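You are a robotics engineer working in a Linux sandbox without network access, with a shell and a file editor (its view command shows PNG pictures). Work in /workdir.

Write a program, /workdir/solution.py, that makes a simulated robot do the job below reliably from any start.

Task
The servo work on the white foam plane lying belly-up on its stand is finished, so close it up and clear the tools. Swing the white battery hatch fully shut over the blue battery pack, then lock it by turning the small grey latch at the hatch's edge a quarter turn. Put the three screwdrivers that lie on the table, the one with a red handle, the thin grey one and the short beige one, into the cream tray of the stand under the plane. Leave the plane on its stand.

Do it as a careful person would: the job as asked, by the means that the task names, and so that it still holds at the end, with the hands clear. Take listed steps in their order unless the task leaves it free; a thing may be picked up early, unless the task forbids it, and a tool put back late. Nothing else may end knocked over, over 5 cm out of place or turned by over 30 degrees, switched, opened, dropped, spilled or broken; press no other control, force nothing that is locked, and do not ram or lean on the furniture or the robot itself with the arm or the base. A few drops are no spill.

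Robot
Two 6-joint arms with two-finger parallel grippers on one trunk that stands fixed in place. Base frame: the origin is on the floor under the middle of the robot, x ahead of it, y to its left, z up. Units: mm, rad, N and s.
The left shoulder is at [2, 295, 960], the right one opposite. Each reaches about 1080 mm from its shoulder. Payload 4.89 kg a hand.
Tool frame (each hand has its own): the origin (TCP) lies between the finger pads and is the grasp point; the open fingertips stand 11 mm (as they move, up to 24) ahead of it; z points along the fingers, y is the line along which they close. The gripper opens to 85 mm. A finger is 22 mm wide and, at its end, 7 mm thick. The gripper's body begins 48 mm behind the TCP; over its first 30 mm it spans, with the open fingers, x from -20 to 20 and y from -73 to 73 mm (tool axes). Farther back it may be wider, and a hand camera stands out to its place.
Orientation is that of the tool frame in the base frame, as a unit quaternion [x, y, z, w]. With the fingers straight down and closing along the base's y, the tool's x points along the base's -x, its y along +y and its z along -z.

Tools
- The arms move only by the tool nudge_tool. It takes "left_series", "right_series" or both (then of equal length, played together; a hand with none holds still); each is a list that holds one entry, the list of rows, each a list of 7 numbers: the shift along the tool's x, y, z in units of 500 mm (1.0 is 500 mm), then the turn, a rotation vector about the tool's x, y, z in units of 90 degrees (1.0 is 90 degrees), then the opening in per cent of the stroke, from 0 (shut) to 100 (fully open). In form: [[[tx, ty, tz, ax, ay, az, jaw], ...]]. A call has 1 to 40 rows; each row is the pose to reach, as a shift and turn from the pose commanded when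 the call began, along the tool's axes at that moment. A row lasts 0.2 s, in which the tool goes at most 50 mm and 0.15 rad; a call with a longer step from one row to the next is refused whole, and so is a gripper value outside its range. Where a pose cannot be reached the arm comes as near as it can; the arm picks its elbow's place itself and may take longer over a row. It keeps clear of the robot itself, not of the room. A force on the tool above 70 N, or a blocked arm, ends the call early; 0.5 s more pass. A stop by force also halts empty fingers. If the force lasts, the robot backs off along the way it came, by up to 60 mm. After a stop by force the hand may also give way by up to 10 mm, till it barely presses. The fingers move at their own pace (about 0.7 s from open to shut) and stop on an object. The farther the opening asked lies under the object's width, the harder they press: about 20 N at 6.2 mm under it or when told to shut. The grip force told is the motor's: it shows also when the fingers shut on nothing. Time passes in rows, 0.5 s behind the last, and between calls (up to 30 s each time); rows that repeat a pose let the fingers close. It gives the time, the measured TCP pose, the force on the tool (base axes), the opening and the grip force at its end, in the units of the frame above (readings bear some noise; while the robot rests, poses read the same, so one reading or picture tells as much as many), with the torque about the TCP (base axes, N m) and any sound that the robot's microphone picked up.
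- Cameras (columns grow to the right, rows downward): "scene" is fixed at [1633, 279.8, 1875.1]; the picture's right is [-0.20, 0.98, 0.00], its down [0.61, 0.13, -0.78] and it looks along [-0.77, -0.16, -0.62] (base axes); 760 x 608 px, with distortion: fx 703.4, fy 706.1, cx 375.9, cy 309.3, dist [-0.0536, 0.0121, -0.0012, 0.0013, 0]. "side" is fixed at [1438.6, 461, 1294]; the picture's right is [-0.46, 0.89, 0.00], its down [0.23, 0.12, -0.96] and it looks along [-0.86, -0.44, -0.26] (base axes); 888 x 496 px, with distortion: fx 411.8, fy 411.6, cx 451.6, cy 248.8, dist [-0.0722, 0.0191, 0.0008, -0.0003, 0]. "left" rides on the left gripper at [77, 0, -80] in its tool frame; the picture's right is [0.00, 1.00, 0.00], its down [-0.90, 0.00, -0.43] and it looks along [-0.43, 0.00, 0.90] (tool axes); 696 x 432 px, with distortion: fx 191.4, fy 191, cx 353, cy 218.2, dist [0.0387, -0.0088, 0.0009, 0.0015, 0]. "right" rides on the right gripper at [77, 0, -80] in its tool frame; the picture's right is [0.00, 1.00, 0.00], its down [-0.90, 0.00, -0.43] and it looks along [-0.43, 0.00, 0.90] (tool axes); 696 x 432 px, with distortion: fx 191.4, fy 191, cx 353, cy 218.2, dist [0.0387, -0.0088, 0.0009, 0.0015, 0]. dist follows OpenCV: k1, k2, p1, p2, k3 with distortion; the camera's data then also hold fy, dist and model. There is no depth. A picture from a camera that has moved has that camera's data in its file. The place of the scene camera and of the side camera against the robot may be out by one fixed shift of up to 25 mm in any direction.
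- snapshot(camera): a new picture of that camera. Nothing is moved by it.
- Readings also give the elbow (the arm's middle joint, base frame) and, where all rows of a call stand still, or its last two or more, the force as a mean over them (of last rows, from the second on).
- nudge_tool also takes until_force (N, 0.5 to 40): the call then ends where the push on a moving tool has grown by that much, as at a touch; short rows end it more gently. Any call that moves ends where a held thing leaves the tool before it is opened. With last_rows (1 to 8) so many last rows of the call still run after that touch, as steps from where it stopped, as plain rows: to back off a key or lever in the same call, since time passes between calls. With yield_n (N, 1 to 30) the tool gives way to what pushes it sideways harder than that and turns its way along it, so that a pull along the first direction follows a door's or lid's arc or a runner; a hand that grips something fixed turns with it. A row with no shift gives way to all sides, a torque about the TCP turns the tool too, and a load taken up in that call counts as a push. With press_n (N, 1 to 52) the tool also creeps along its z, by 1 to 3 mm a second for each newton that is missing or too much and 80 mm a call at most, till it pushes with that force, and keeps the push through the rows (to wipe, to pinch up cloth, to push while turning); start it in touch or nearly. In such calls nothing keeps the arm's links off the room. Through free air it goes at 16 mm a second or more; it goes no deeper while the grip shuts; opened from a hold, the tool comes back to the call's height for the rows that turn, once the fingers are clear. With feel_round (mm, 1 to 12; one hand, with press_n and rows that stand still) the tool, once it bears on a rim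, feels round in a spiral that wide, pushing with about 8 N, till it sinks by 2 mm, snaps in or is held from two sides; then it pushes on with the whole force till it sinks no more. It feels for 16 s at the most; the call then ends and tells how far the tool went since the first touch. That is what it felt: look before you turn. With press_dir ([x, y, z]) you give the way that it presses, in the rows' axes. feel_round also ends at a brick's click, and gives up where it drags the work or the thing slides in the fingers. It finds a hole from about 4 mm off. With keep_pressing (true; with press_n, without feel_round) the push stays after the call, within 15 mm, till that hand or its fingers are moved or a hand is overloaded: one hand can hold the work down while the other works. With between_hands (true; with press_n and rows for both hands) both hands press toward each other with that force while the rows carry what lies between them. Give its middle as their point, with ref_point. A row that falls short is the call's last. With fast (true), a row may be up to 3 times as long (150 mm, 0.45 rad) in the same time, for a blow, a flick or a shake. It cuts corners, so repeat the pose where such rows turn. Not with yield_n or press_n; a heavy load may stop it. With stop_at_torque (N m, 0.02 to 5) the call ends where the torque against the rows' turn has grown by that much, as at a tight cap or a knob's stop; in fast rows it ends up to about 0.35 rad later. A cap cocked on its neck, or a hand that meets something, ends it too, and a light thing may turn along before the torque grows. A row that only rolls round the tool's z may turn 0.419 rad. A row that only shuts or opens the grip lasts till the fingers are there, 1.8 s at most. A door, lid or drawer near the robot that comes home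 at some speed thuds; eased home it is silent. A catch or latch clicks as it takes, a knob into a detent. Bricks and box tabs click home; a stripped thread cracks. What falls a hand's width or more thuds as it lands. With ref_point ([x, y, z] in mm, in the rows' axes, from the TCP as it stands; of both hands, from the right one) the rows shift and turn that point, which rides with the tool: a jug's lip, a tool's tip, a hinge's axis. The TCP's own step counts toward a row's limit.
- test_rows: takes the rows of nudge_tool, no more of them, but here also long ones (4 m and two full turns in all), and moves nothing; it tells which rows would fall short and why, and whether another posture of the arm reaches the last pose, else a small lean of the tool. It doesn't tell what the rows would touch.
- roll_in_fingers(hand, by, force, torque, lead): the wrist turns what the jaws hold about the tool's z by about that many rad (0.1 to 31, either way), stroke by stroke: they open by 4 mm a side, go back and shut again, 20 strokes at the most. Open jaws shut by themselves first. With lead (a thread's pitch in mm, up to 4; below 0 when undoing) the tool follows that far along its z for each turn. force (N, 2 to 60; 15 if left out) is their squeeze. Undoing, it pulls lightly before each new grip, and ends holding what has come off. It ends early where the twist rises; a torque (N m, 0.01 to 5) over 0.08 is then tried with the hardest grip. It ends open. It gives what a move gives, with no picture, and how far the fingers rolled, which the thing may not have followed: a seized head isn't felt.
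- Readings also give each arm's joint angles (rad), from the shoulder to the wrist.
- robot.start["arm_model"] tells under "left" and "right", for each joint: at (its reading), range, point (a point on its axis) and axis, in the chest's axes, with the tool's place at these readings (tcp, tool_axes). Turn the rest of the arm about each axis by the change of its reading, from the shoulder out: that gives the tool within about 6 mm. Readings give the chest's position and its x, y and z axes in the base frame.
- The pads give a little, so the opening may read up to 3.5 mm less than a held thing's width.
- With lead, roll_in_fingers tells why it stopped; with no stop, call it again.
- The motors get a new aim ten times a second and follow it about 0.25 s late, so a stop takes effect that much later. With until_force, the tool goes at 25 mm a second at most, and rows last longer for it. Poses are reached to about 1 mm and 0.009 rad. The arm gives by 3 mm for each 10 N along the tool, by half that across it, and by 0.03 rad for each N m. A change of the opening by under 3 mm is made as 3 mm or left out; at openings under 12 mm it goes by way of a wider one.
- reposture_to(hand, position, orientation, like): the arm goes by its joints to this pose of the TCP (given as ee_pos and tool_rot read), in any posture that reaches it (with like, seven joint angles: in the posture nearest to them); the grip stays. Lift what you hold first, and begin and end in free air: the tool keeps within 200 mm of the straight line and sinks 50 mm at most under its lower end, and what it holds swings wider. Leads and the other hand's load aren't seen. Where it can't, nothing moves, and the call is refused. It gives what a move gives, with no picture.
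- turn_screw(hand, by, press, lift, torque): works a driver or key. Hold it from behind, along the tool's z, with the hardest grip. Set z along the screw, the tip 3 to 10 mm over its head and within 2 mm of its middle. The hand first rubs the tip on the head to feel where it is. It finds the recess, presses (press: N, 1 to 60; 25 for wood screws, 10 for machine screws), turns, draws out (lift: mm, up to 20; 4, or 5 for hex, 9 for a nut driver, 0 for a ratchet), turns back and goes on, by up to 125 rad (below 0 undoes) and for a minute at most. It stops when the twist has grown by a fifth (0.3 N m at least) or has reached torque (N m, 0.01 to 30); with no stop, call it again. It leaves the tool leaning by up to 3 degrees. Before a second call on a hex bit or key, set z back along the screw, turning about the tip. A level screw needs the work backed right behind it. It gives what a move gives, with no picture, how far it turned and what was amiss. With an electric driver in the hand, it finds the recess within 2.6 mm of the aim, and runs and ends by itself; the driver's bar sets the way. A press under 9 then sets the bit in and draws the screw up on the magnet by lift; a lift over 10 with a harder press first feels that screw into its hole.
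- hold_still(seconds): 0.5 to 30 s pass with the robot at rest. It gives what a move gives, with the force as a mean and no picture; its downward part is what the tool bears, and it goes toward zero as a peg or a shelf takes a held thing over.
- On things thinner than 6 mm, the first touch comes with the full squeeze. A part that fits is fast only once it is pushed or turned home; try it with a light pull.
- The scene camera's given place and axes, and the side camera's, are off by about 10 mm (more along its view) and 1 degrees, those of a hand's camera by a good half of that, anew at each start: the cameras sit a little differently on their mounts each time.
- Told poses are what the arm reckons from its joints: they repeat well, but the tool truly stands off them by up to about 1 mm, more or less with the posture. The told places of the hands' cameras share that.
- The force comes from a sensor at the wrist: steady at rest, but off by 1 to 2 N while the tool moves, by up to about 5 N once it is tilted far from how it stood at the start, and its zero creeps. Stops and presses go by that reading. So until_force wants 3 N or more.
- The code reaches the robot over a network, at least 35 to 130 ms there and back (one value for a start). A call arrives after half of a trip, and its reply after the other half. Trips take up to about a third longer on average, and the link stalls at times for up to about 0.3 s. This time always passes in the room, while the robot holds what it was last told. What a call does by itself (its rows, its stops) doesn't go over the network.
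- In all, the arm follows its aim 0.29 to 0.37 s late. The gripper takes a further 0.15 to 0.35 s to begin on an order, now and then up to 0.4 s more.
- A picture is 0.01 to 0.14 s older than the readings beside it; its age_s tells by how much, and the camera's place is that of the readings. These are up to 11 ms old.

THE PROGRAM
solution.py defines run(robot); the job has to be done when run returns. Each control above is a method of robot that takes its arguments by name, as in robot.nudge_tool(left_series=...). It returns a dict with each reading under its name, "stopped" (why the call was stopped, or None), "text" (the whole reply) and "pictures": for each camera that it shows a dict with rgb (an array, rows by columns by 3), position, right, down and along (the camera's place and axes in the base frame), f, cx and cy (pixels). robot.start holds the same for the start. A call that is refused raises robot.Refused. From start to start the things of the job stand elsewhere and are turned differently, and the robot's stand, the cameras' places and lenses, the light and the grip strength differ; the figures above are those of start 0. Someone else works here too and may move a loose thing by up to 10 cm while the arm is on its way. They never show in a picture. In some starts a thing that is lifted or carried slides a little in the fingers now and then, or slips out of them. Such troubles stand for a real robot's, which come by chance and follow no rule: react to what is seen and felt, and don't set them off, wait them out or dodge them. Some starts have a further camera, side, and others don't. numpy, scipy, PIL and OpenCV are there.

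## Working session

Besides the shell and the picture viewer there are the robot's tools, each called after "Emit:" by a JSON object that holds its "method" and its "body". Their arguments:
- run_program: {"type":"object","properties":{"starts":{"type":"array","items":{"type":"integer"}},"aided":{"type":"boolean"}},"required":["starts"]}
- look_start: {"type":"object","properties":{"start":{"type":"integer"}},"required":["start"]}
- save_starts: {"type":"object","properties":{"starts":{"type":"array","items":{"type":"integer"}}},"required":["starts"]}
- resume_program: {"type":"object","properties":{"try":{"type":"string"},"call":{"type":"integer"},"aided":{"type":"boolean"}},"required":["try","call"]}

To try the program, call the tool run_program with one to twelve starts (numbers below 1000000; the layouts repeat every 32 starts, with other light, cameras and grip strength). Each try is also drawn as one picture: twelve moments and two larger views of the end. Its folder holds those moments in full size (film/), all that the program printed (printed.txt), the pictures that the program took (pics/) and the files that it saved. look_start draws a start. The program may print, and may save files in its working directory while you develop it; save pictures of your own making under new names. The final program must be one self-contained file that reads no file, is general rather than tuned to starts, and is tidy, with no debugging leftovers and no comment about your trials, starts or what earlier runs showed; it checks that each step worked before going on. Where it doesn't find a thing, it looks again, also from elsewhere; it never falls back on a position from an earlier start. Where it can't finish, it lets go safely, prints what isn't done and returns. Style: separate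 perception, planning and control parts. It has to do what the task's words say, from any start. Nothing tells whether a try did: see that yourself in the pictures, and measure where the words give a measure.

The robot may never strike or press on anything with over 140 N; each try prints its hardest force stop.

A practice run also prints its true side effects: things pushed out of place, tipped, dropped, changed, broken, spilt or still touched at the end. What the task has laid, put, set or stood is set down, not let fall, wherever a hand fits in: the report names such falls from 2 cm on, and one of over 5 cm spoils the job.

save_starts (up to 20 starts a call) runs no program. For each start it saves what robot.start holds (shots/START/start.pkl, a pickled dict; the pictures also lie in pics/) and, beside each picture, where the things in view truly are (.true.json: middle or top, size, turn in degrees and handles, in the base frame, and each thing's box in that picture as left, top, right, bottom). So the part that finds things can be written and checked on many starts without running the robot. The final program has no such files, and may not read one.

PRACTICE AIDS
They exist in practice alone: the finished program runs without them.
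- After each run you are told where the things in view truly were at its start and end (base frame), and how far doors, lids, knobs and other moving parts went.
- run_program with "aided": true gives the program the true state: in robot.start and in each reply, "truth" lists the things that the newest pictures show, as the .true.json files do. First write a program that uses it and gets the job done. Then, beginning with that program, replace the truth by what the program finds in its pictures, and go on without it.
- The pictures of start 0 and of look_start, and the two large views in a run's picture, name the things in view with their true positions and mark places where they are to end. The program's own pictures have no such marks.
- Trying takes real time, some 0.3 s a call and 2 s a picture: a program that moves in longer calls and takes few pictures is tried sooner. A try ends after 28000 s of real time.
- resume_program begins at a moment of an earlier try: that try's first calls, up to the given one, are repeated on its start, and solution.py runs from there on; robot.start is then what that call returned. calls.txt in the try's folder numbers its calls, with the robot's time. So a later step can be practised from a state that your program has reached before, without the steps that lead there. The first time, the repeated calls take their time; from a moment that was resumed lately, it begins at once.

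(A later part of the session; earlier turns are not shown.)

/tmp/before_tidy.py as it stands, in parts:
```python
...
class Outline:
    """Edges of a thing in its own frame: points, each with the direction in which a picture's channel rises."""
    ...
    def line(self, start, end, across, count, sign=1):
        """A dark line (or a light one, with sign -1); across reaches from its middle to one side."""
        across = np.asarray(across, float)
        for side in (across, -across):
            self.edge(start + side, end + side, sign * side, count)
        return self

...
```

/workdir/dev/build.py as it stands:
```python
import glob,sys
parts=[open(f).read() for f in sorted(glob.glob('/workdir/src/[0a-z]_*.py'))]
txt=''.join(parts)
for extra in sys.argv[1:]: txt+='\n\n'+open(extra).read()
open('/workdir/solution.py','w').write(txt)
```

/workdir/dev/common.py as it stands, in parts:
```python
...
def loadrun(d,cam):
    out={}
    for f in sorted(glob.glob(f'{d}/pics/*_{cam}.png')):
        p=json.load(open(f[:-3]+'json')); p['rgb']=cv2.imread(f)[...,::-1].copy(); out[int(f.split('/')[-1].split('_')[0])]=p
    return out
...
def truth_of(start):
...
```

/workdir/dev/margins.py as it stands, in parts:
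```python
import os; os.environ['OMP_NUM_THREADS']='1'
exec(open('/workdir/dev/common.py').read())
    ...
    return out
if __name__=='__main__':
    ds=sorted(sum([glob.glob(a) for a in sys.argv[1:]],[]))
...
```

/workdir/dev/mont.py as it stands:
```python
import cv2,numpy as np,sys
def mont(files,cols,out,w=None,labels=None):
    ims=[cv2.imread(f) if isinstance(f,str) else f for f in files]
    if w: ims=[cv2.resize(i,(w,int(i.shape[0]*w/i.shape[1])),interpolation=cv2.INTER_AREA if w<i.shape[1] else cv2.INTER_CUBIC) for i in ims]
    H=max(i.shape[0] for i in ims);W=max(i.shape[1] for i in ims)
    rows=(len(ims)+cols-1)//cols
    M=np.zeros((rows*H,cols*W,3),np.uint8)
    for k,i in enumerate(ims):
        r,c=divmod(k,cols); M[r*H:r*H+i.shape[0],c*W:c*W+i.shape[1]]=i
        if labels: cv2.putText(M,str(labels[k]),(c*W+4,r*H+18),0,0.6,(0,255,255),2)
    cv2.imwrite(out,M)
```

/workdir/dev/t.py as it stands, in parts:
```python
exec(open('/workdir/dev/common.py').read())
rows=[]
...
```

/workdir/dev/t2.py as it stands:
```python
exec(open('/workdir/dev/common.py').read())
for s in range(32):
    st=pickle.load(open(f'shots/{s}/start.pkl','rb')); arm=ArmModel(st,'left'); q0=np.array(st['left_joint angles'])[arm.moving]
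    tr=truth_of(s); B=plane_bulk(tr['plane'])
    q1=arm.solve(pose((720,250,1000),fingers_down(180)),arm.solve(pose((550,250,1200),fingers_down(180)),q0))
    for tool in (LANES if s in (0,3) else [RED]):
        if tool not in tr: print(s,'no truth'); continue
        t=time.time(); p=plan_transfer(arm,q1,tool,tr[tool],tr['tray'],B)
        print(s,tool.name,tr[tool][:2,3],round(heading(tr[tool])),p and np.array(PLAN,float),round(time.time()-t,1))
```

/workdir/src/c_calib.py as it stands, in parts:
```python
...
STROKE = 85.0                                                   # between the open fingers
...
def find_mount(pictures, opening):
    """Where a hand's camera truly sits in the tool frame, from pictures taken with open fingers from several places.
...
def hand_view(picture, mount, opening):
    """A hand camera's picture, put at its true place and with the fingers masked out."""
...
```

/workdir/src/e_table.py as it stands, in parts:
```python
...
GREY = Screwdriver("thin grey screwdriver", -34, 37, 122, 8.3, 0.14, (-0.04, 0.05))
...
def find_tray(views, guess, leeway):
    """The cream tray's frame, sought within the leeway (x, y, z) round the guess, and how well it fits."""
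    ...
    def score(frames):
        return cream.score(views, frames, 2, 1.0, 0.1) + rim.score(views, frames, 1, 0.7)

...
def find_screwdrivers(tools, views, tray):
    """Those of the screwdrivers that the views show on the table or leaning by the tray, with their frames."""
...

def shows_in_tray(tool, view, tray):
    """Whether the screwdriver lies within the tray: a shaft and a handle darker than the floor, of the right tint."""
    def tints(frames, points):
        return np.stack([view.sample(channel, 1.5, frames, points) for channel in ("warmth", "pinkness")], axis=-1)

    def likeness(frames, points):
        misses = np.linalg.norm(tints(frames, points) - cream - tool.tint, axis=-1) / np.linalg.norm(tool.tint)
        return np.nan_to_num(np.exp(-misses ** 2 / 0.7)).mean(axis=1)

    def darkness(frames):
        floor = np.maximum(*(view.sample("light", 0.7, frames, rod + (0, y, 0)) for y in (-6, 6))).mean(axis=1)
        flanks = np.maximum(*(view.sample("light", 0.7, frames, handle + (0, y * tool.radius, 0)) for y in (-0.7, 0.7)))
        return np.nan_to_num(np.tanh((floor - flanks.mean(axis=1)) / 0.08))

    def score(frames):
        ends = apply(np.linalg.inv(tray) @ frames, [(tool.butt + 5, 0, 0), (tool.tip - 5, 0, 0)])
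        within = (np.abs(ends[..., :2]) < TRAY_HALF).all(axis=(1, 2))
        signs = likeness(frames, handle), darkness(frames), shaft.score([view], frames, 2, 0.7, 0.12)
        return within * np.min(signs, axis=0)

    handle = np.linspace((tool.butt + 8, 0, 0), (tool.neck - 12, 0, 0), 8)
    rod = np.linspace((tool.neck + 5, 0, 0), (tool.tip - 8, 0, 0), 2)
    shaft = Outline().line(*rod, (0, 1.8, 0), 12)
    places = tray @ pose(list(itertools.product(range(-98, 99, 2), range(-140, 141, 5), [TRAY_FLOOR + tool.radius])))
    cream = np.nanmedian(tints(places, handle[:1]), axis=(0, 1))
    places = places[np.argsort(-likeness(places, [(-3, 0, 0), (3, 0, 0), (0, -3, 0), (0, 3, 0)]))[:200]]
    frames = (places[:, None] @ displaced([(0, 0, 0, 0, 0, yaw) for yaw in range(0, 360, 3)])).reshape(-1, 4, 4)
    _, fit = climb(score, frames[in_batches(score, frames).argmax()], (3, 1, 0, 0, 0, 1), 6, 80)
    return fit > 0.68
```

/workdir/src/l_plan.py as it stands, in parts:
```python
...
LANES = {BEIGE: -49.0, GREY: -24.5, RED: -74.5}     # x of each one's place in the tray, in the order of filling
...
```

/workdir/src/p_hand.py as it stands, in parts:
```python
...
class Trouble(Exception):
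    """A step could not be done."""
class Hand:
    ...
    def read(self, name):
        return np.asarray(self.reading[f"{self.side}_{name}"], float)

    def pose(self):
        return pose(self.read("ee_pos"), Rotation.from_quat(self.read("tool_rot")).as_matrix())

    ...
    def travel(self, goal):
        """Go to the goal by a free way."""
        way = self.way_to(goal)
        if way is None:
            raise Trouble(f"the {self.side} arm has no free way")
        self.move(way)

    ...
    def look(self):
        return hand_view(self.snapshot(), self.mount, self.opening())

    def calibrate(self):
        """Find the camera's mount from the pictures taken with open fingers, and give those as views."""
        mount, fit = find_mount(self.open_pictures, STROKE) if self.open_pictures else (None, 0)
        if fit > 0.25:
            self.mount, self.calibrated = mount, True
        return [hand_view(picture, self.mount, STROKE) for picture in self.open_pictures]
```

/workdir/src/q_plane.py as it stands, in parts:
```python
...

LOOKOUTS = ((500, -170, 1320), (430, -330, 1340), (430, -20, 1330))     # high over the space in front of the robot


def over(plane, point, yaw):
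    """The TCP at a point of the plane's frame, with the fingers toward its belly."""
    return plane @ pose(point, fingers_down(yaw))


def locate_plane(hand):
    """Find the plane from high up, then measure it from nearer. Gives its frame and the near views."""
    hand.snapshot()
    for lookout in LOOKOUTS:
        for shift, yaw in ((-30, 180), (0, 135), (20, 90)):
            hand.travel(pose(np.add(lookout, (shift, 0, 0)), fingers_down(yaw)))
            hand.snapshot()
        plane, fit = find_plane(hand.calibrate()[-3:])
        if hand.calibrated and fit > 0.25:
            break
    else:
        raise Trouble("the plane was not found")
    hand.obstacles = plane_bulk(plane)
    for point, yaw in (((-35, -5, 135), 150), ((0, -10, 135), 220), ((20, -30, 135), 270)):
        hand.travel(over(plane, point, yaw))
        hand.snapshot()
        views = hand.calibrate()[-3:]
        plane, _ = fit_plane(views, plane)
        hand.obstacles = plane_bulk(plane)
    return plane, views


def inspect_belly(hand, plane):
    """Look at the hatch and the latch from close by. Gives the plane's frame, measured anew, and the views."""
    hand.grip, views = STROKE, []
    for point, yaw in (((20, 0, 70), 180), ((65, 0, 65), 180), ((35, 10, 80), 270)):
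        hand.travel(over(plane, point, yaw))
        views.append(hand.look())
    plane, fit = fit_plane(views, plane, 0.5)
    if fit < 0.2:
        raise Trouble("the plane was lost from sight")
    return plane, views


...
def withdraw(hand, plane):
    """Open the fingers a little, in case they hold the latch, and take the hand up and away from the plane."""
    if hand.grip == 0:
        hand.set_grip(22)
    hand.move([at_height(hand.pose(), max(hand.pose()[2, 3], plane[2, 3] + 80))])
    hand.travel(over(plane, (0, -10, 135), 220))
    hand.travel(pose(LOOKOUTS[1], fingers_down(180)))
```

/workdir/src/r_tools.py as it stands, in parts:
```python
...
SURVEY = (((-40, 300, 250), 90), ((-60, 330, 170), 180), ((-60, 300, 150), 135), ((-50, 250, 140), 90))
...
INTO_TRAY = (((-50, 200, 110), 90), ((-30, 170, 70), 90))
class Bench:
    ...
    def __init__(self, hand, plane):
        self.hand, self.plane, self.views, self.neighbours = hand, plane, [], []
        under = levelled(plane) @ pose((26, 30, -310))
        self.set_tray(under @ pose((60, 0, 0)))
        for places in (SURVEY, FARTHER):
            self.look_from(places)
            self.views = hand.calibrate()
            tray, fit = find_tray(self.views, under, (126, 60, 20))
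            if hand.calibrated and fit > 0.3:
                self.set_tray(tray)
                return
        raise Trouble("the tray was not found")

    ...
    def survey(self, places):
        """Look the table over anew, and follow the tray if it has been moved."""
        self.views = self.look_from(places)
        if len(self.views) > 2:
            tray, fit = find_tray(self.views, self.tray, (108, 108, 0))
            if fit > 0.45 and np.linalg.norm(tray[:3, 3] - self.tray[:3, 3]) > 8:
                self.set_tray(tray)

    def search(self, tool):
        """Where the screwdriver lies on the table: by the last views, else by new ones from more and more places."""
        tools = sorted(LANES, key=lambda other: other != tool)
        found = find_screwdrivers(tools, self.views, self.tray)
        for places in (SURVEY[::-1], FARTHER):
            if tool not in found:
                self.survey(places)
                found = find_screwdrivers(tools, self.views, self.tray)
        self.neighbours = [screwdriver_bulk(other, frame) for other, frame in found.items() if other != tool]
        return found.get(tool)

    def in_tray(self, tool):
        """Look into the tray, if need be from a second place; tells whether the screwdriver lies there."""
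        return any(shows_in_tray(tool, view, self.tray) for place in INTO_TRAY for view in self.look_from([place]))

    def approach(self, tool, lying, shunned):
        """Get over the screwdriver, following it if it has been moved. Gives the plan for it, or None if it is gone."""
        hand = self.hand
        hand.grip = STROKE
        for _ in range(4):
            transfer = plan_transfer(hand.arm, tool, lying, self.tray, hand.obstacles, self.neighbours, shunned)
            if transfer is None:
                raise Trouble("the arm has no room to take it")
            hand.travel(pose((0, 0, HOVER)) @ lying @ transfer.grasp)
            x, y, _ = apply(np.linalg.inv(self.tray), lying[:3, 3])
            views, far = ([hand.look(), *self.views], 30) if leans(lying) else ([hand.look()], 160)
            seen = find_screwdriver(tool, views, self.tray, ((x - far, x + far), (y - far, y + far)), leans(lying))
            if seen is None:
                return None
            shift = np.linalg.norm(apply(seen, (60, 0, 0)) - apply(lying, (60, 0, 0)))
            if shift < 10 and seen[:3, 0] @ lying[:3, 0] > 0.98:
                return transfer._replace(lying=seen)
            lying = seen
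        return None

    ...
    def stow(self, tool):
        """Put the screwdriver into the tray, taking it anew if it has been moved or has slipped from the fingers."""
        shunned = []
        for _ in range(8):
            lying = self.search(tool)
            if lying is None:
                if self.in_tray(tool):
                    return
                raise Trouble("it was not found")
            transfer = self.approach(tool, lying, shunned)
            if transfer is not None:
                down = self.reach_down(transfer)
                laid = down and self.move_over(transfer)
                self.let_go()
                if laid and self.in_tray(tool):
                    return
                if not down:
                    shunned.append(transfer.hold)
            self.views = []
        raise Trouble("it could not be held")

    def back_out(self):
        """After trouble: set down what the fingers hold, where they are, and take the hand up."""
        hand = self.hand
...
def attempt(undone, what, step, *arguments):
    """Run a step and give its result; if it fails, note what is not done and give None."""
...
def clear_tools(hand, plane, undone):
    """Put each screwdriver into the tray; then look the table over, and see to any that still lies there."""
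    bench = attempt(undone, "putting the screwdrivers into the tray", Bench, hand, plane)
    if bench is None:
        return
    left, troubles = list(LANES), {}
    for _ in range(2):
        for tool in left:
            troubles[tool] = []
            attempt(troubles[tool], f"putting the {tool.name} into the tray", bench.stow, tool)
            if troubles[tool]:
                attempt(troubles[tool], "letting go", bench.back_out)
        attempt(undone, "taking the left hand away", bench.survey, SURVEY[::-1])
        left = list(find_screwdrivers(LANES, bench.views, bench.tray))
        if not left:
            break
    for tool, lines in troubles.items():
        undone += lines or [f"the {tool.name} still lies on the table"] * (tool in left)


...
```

View /workdir/out/o.png

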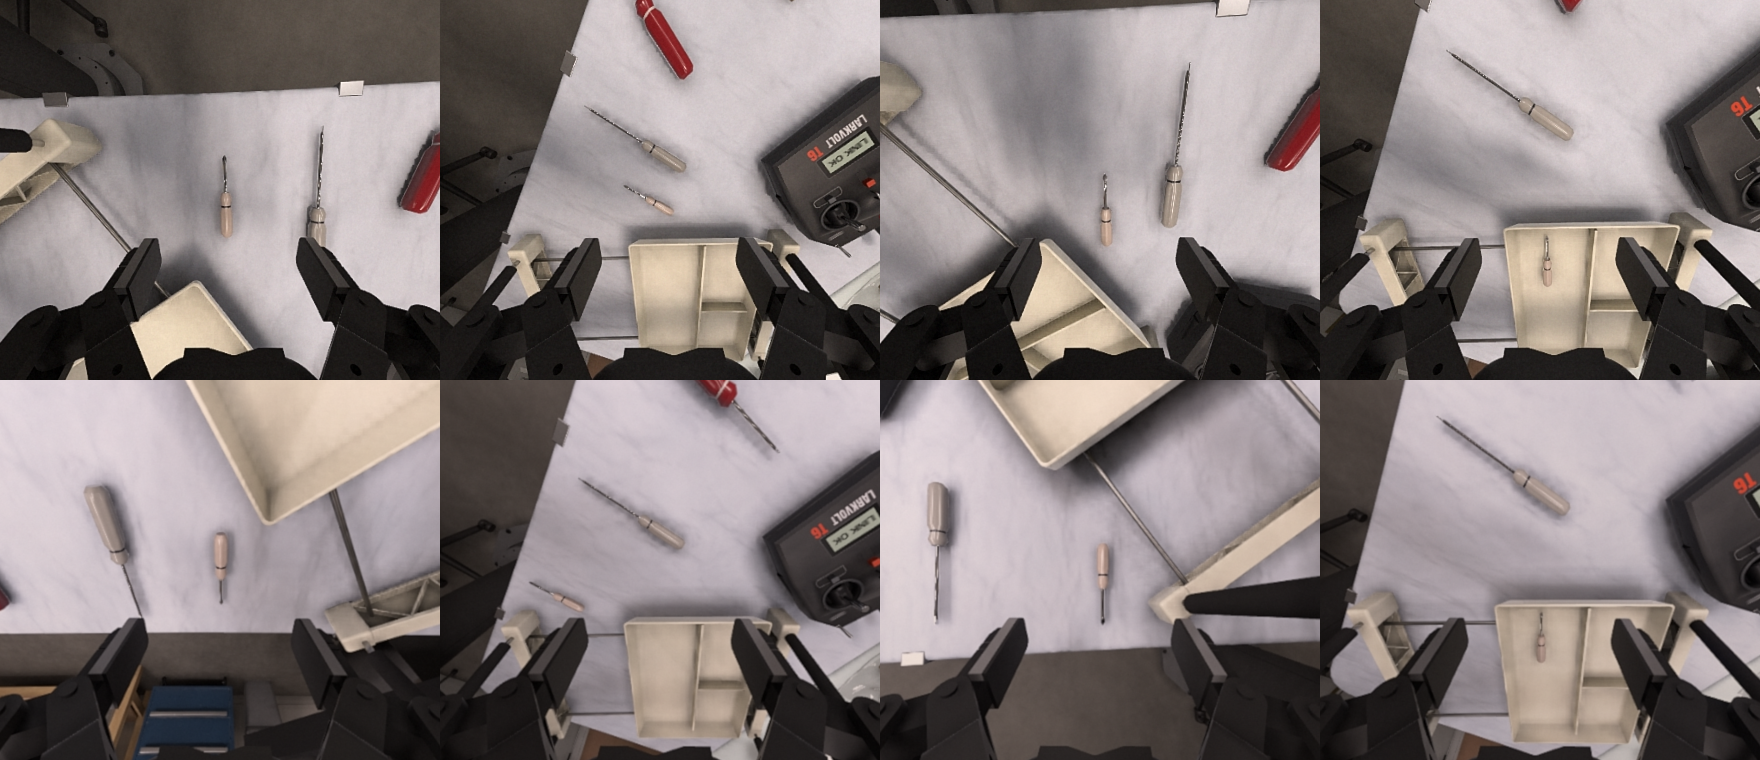

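```bash
cd /workdir; cat > dev/traystat.py <<'EOF'
import os; os.environ['OMP_NUM_THREADS']='1'
exec(open('/workdir/dev/common.py').read())
from multiprocessing import Pool
import inspect
cv2.setNumThreads(1)
src=open('/workdir/src/e_table.py').read(); src=src[src.index('def shows_in_tray'):].replace('return fit > 0.68','return fit')
exec(src.replace('def shows_in_tray','def old'))
exec(src.replace('def shows_in_tray','def new').replace('Outline().line(*rod, (0, 1.8, 0), 12)','Outline("streaks").line(*rod, (0, 2.2, 0), 12, -1)').replace('shaft.score([view], frames, 2, 0.7, 0.12)','shaft.score([view], frames, 3, 0.8, 0.05)'))
def one(d):
    start=int(d.split('start')[1]); T=truth_of(start)
    P=loadrun(d,'left'); L=[P[k] for k in sorted(P)[1:]]
    if not L: return []
    m,f=find_mount(L[:4],85.); V=[hand_view(p,m,85.) for p in L]
    tray,ft=find_tray(V[:4],T['tray'],(12,12,10))
    out=[]; n=0
    for v in V:
        tcp=(np.linalg.inv(tray)@v.pose@np.linalg.inv(m))[:3,3]
        first=np.linalg.norm(tcp-INTO_TRAY[0][0])<12; second=np.linalg.norm(tcp-INTO_TRAY[1][0])<12
        n+=first
        if first or second or v is V[3]:
            for i,t in enumerate(LANES): out.append((d[5:],i,i<n,old(t,v,tray),new(t,v,tray)))
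    return out
if __name__=='__main__':
    ds=sorted(sum([glob.glob(a) for a in sys.argv[1:]],[]))
    with Pool(2) as p: R=sum(p.map(one,ds),[])
    for i in range(3):
        for k in (3,4):
            pos=sorted((round(r[k],2),r[0]) for r in R if r[1]==i and r[2]); neg=sorted((round(r[k],2),r[0]) for r in R if r[1]==i and not r[2])
            print(i,'old' if k==3 else 'new',len(pos),pos[:5],'\n      neg',len(neg),neg[-4:])
EOF
time python3 dev/traystat.py 'runs/017_*' 'runs/016_*'
```

```text
0 old 70 [(0.55, '017_start376'), (0.67, '017_start376'), (0.67, '017_start96'), (0.73, '017_start96'), (0.74, '016_start52')] 
      neg 23 [(0.39, '016_start63'), (0.43, '017_start166'), (0.44, '016_start62'), (0.46, '016_start49')]
0 new 70 [(0.62, '017_start376'), (0.7, '017_start96'), (0.77, '017_start376'), (0.82, '017_start376'), (0.82, '017_start96')] 
      neg 23 [(0.39, '016_start63'), (0.43, '017_start166'), (0.44, '016_start49'), (0.44, '016_start62')]
1 old 46 [(0.72, '016_start52'), (0.72, '016_start52'), (0.78, '016_start49'), (0.79, '016_start54'), (0.79, '016_start54')] 
      neg 47 [(0.49, '016_start63'), (0.49, '017_start131'), (0.51, '017_start376'), (0.54, '017_start341')]
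1 new 46 [(0.84, '016_start52'), (0.85, '016_start52'), (0.88, '016_start62'), (0.89, '016_start49'), (0.9, '017_start96')] 
      neg 47 [(0.66, '017_start446'), (0.67, '017_start166'), (0.71, '017_start306'), (0.74, '017_start96')]
2 old 23 [(0.79, '016_start52'), (0.79, '016_start54'), (0.8, '016_start51'), (0.83, '016_start49'), (0.83, '016_start57')] 
      neg 70 [(0.28, '017_start411'), (0.28, '017_start411'), (0.28, '017_start481'), (0.28, '017_start481')]
2 new 23 [(0.93, '016_start52'), (0.93, '016_start54'), (0.93, '016_start56'), (0.93, '016_start63'), (0.94, '016_start49')] 
      neg 70 [(0.28, '017_start411'), (0.28, '017_start411'), (0.28, '017_start481'), (0.28, '017_start481')]
real	1m18.140s
user	2m22.670s
sys	0m7.852s
```

```bash
cd /workdir; grep -h "^LANES" runs/012_start34/solution.py runs/010_start33/solution.py; grep -h "^INTO_TRAY" runs/012_start34/solution.py runs/010_start33/solution.py; sed 's/for i,t in enumerate(LANES): out.append((d\[5:\],i,i<n,/for i,t in enumerate((RED,BEIGE,GREY)): out.append((d[5:],i,i<n,/' dev/traystat.py > dev/t2.py; python3 dev/t2.py 'runs/012_start3[456]' 'runs/012_start4[123678]' 'runs/010_start3[79]' 'runs/010_start60' | grep -A1 old
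```

```text
LANES = {BEIGE: -49.0, RED: -74.5, GREY: -24.5}  # side by side in the tray's long compartment, in the order of filling
LANES = {BEIGE: -49.0, RED: -74.5, GREY: -24.5}  # side by side in the tray's long compartment, in the order of filling
INTO_TRAY = (((-50, 200, 110), 90), ((-30, 170, 70), 90))
INTO_TRAY = (((-50, 200, 110), 90), ((-30, 170, 70), 90))
0 old 36 [(0.27, '010_start39'), (0.27, '012_start35'), (0.27, '012_start47'), (0.28, '010_start37'), (0.28, '010_start60')] 
      neg 12 [(0.25, '012_start42'), (0.25, '012_start43'), (0.25, '012_start46'), (0.25, '012_start48')]
--
1 old 24 [(0.84, '012_start34'), (0.84, '012_start43'), (0.86, '012_start47'), (0.87, '010_start39'), (0.87, '010_start39')] 
      neg 24 [(0.95, '012_start36'), (0.95, '012_start46'), (0.96, '012_start42'), (0.96, '012_start47')]
--
2 old 12 [(0.84, '012_start46'), (0.86, '010_start39'), (0.87, '012_start34'), (0.91, '012_start35'), (0.91, '012_start41')] 
      neg 36 [(0.48, '012_start43'), (0.49, '012_start41'), (0.5, '012_start36'), (0.51, '012_start41')]
```

```bash
cd /workdir; python3 - <<'EOF'
def sub(p,old,new):
    p='src/'+p+'.py'; s=open(p).read(); assert s.count(old)==1,(p,old); open(p,'w').write(s.replace(old,new))
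sub('e_table','return fit > 0.68','return fit > 0.63')
sub('p_hand','''        mount, fit = find_mount(self.open_pictures, STROKE) if self.open_pictures else (None, 0)
''','''        if not self.open_pictures:
            raise Trouble(f"the {self.side} hand could not take a look")
        mount, fit = find_mount(self.open_pictures, STROKE)
''')
sub('q_plane','''    hand.grip, views = STROKE, []
    for point, yaw in (((20, 0, 70), 180), ((65, 0, 65), 180), ((35, 10, 80), 270)):
        hand.travel(over(plane, point, yaw))
        views.append(hand.look())
    plane, fit = fit_plane(views, plane, 0.5)
    if fit < 0.2:
        raise Trouble("the plane was lost from sight")
    return plane, views
''','''    hand.grip = STROKE
    for _ in range(2):
        views = []
        for point, yaw in (((20, 0, 70), 180), ((65, 0, 65), 180), ((35, 10, 80), 270)):
            hand.travel(over(plane, point, yaw))
            views.append(hand.look())
        measured, fit = fit_plane(views, plane, 0.5)
        if fit > 0.2:
            return measured, views
        hand.travel(over(plane, ABOVE_BELLY, 220))
        plane, _ = locate_plane(hand)
    raise Trouble("the plane was lost from sight")
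''')
sub('q_plane','''# high over the space in front of the robot
''','''# high over the space in front of the robot
ABOVE_BELLY = (0, -10, 135)                                             # in the plane's frame, clear of its wheels
''')
sub('q_plane','((0, -10, 135), 220), ((20','(ABOVE_BELLY, 220), ((20')
sub('q_plane','hand.travel(over(plane, (0, -10, 135), 220))','hand.travel(over(plane, ABOVE_BELLY, 220))')
sub('r_tools','''        self.hand, self.plane, self.views, self.neighbours = hand, plane, [], []
''','''        self.hand, self.plane, self.views, self.neighbours = hand, plane, [], []
        self.to_stow = list(LANES)
''')
sub('r_tools','''        tools = sorted(LANES, key=lambda other: other != tool)
''','''        tools = [tool] + [other for other in self.to_stow if other != tool]
''')
sub('r_tools','''    def search(self, tool):
''','''    def take_stock(self):
        """Look the table over, and note which screwdrivers still lie on it."""
        self.survey(SURVEY[::-1])
        self.to_stow = list(find_screwdrivers(LANES, self.views, self.tray))

    def search(self, tool):
''')
sub('r_tools','''                if self.in_tray(tool):
                    return
                raise Trouble("it was not found")
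''','''                if self.in_tray(tool):
                    break
                raise Trouble("it was not found")
''')
sub('r_tools','''                if laid and self.in_tray(tool):
                    return
''','''                if laid and self.in_tray(tool):
                    break
''')
sub('r_tools','''        raise Trouble("it could not be held")
''','''        else:
            raise Trouble("it could not be held")
        self.to_stow.remove(tool)
''')
sub('r_tools','''    left, troubles = list(LANES), {}
    for _ in range(2):
        for tool in left:
''','''    troubles = {}
    for _ in range(2):
        for tool in list(bench.to_stow):
''')
sub('r_tools','''        attempt(undone, "taking the left hand away", bench.survey, SURVEY[::-1])
        left = list(find_screwdrivers(LANES, bench.views, bench.tray))
        if not left:
            break
    for tool, lines in troubles.items():
        undone += lines or [f"the {tool.name} still lies on the table"] * (tool in left)
''','''        attempt(undone, "looking the table over", bench.take_stock)
        if not bench.to_stow:
            break
    for tool, lines in troubles.items():
        if lines or tool in bench.to_stow:
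            undone += lines or [f"putting the {tool.name} into the tray: it still lies on the table"]
''')
EOF
cat > dev/force.py <<'EOF'
# dev only: makes the first mount fit, the first close plane fit and the first in-tray checks of the grey fail
_fm,_fp,_sit=find_mount,fit_plane,shows_in_tray; ONCE={'m':1,'p':1,'t':2}
def find_mount(*a):
    m,f=_fm(*a); print('mount',len(a[0]),round(f,2))
    if ONCE['m']: ONCE['m']-=1; return m,0.1
    return m,f
def fit_plane(v,g,spread=1.0):
    p,f=_fp(v,g,spread)
    if spread==0.5:
        print('belly',round(f,2))
        if ONCE['p']: ONCE['p']-=1; return p,0.1
    return p,f
def shows_in_tray(t,*a):
    r=_sit(t,*a); print('in tray',t.name,r)
    if t==GREY and ONCE['t']: ONCE['t']-=1; return False
    return r
EOF
python3 dev/build.py dev/force.py; awk 'length>120{print FILENAME": "FNR": "length}' src/*.py
```

```text
(no output)
```

Emit:
{"method": "run_program", "body": {"starts": [271,3], "aided": true}}

```text
start 271: the program ran to its end; ended at 330 s after 162 calls; force stops 0; side effects: none; picture: runs/018_start271/film.png
truly, at the start (base frame, mm): battery hatch middle [721.0, -140.0, 1166.0], turned to 80.0 degrees (shut 0.0, open 165.0); hatch latch middle [650.0, -86.0, 1131.0], turned to 90.0 degrees (shut 0.0, open 90.0); flat screwdriver middle [779.0, 285.0, 770.0], turned -34.0 degrees; parts tray middle [741.0, -72.0, 797.0], turned 168.0 degrees; fine screwdriver middle [716.0, 232.0, 768.0], turned 135.0 degrees; pocket screwdriver middle [640.0, 166.0, 766.0], turned 135.0 degrees; elevator link adjuster middle [246.0, -55.0, 1092.0], turned to 360.0 degrees (shut 0.0, open 1080.0); right main wheel middle [646.0, 38.0, 1200.0], turned to -0.2 degrees (shut 0.0, open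 360.0); elevator middle [209.0, -11.0, 1068.0], turned to 3.0 degrees (shut 0.0, open 30.0); rudder link adjuster middle [255.0, 10.0, 1033.0], turned to -360.0 degrees (shut 0.0, open 1080.0); rudder middle [181.0, -3.0, 976.0], turned to -3.0 degrees (shut 0.0, open 35.0); left main wheel middle [603.0, -210.0, 1194.0], turned to -0.2 degrees (shut 0.0, open 360.0); foam trainer plane middle [589.0, -76.0, 1037.0], turned 170.0 degrees
truly, at the end (base frame, mm): battery hatch middle [726.0, -100.0, 1121.0], turned to -0.0 degrees (shut 0.0, open 165.0); hatch latch middle [652.0, -90.0, 1131.0], turned to 0.5 degrees (shut 0.0, open 90.0); flat screwdriver middle [680.0, 0.0, 798.0], turned -101.0 degrees; parts tray middle [740.0, -71.0, 797.0], turned 169.0 degrees; fine screwdriver middle [728.0, -7.0, 797.0], turned -101.0 degrees; pocket screwdriver middle [711.0, 17.0, 795.0], turned -100.0 degrees; left main wheel middle [603.0, -210.0, 1193.0], turned to -0.1 degrees (shut 0.0, open 360.0); right main wheel middle [646.0, 38.0, 1200.0], turned to -0.1 degrees (shut 0.0, open 360.0); elevator trim slider middle [942.0, 111.0, 815.0], slid to 0.0 (shut -9.0, open 9.0); foam trainer plane middle [589.0, -76.0, 1037.0], turned 170.0 degrees; elevator stick middle [960.0, 80.0, 831.0], turned to -0.0 degrees (shut 0.0, open 25.0); servo tester knob middle [890.0, 390.0, 785.0], turned to -120.0 degrees (shut -120.0, open 120.0); servo horn middle [849.0, 424.0, 788.0], turned to -45.0 degrees (shut 0.0, open 60.0); transmitter power switch middle [984.0, 124.0, 814.0], slid to 11.0 (shut 0.0, open 11.0); servo tester middle [884.0, 396.0, 773.0], turned 135.0 degrees; aileron gimbal middle [960.0, 80.0, 802.0], turned to 0.0 degrees (shut 0.0, open 25.0)
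truly, parts that move: battery hatch turns from 0 (shut) to 165 (open) degrees: 80 at the start, -0 to 80 on the way, -0 at the end; hatch latch turns from 0 (shut) to 90 (open) degrees: 90 at the start, 0.5 to 90 on the way, 0.5 at the end; elevator link adjuster turns from 0 (shut) to 1080 (open) degrees: 360 at the start, 360 to 360 on the way, 360 at the end; right main wheel turns from 0 (shut) to 360 (open) degrees: -0.2 at the start, -0.2 to -0.1 on the way, -0.1 at the end; elevator turns from 0 (shut) to 30 (open) degrees: 3 at the start, 3 to 3.4 on the way, 3.4 at the end; rudder link adjuster turns from 0 (shut) to 1080 (open) degrees: -360 at the start, -360 to -360 on the way, -360 at the end; rudder turns from 0 (shut) to 35 (open) degrees: -3 at the start, -3 to -3 on the way, -3 at the end; left main wheel turns from 0 (shut) to 360 (open) degrees: -0.2 at the start, -0.2 to -0.1 on the way, -0.1 at the end
mount 4 0.44
mount 7 0.42
mount 10 0.46
mount 11 0.46
mount 12 0.49
mount 13 0.48
belly 0.39
mount 20 0.49
mount 21 0.49
mount 22 0.51
mount 23 0.5
belly 0.39
belly 0.4
mount 4 0.53
in tray short beige screwdriver True
in tray thin grey screwdriver True
in tray thin grey screwdriver True
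in tray thin grey screwdriver True
in tray red screwdriver True
The hatch is shut and locked, and the three screwdrivers lie in the tray.

start 3: the program ran to its end; ended at 345 s after 161 calls; force stops 0; side effects: none; picture: runs/018_start3/film.png
truly, at the start (base frame, mm): battery hatch middle [686.0, -105.0, 1166.0], turned to 80.0 degrees (shut 0.0, open 165.0); hatch latch middle [615.0, -51.0, 1131.0], turned to 90.0 degrees (shut 0.0, open 90.0); flat screwdriver middle [761.0, 363.0, 770.0], turned 95.0 degrees; parts tray middle [705.0, -36.0, 797.0], turned 168.0 degrees; fine screwdriver middle [681.0, 267.0, 768.0], turned 135.0 degrees; pocket screwdriver middle [605.0, 202.0, 766.0], turned 135.0 degrees; left main wheel middle [567.0, -175.0, 1194.0], turned to -0.2 degrees (shut 0.0, open 360.0); right main wheel middle [611.0, 73.0, 1200.0], turned to -0.2 degrees (shut 0.0, open 360.0); elevator link adjuster middle [211.0, -20.0, 1092.0], turned to 360.0 degrees (shut 0.0, open 1080.0); rudder link adjuster middle [219.0, 45.0, 1033.0], turned to -360.0 degrees (shut 0.0, open 1080.0); elevator middle [173.0, 25.0, 1068.0], turned to 3.0 degrees (shut 0.0, open 30.0); foam trainer plane middle [554.0, -41.0, 1037.0], turned 170.0 degrees; battery strap middle [656.0, -80.0, 1086.0], its own corners [[661.0, -94.0, 1064.0], [645.0, -92.0, 1065.0], [653.0, -53.0, 1090.0], [669.0, -56.0, 1089.0]], 79% lying open; battery pack middle [659.0, -72.0, 1074.0], turned 170.0 degrees; rudder middle [146.0, 33.0, 976.0], turned to -3.0 degrees (shut 0.0, open 35.0)
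truly, at the end (base frame, mm): battery hatch middle [691.0, -65.0, 1121.0], turned to -0.0 degrees (shut 0.0, open 165.0); hatch latch middle [617.0, -54.0, 1131.0], turned to 0.3 degrees (shut 0.0, open 90.0); flat screwdriver middle [644.0, 35.0, 798.0], turned -101.0 degrees; parts tray middle [705.0, -35.0, 797.0], turned 168.0 degrees; fine screwdriver middle [693.0, 29.0, 797.0], turned -101.0 degrees; pocket screwdriver middle [675.0, 51.0, 795.0], turned -101.0 degrees; left main wheel middle [567.0, -175.0, 1193.0], turned to -0.1 degrees (shut 0.0, open 360.0); right main wheel middle [611.0, 73.0, 1200.0], turned to -0.1 degrees (shut 0.0, open 360.0); elevator trim slider middle [907.0, 146.0, 815.0], slid to 0.0 (shut -9.0, open 9.0); foam trainer plane middle [554.0, -41.0, 1037.0], turned 170.0 degrees; elevator stick middle [925.0, 115.0, 831.0], turned to -0.0 degrees (shut 0.0, open 25.0); servo tester knob middle [855.0, 425.0, 785.0], turned to -120.0 degrees (shut -120.0, open 120.0); servo horn middle [813.0, 459.0, 788.0], turned to -45.0 degrees (shut 0.0, open 60.0); transmitter power switch middle [949.0, 159.0, 814.0], slid to 11.0 (shut 0.0, open 11.0); servo tester middle [849.0, 431.0, 773.0], turned 135.0 degrees; aileron gimbal middle [925.0, 115.0, 802.0], turned to 0.0 degrees (shut 0.0, open 25.0)
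truly, parts that move: battery hatch turns from 0 (shut) to 165 (open) degrees: 80 at the start, -0 to 80 on the way, -0 at the end; hatch latch turns from 0 (shut) to 90 (open) degrees: 90 at the start, 0.3 to 90 on the way, 0.3 at the end; left main wheel turns from 0 (shut) to 360 (open) degrees: -0.2 at the start, -0.2 to -0.1 on the way, -0.1 at the end; right main wheel turns from 0 (shut) to 360 (open) degrees: -0.2 at the start, -0.2 to -0.1 on the way, -0.1 at the end; elevator link adjuster turns from 0 (shut) to 1080 (open) degrees: 360 at the start, 360 to 360 on the way, 360 at the end; rudder link adjuster turns from 0 (shut) to 1080 (open) degrees: -360 at the start, -360 to -360 on the way, -360 at the end; elevator turns from 0 (shut) to 30 (open) degrees: 3 at the start, 3 to 3.4 on the way, 3.4 at the end; rudder turns from 0 (shut) to 35 (open) degrees: -3 at the start, -3 to -3 on the way, -3 at the end
mount 4 0.5
mount 7 0.46
mount 10 0.46
mount 11 0.46
mount 12 0.48
mount 13 0.47
belly 0.38
mount 20 0.47
mount 21 0.48
mount 22 0.49
mount 23 0.48
belly 0.39
belly 0.39
mount 4 0.51
in tray short beige screwdriver True
in tray thin grey screwdriver True
in tray thin grey screwdriver True
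in tray thin grey screwdriver True
in tray red screwdriver True
The hatch is shut and locked, and the three screwdrivers lie in the tray.
```

```bash
cd /workdir && python3 dev/build.py && grep -n "ONCE\|NOTE" solution.py; wc -l solution.py; ls src; python3 -m pyflakes solution.py 2>&1 | head; awk 'length>120' solution.py | wc -l
```

```text
1278 solution.py
0_doc.py
a_geom.py
b_view.py
c_calib.py
d_plane.py
e_table.py
k_kin.py
l_plan.py
p_hand.py
q_plane.py
r_tools.py
python3.13: No module named pyflakes
0
```

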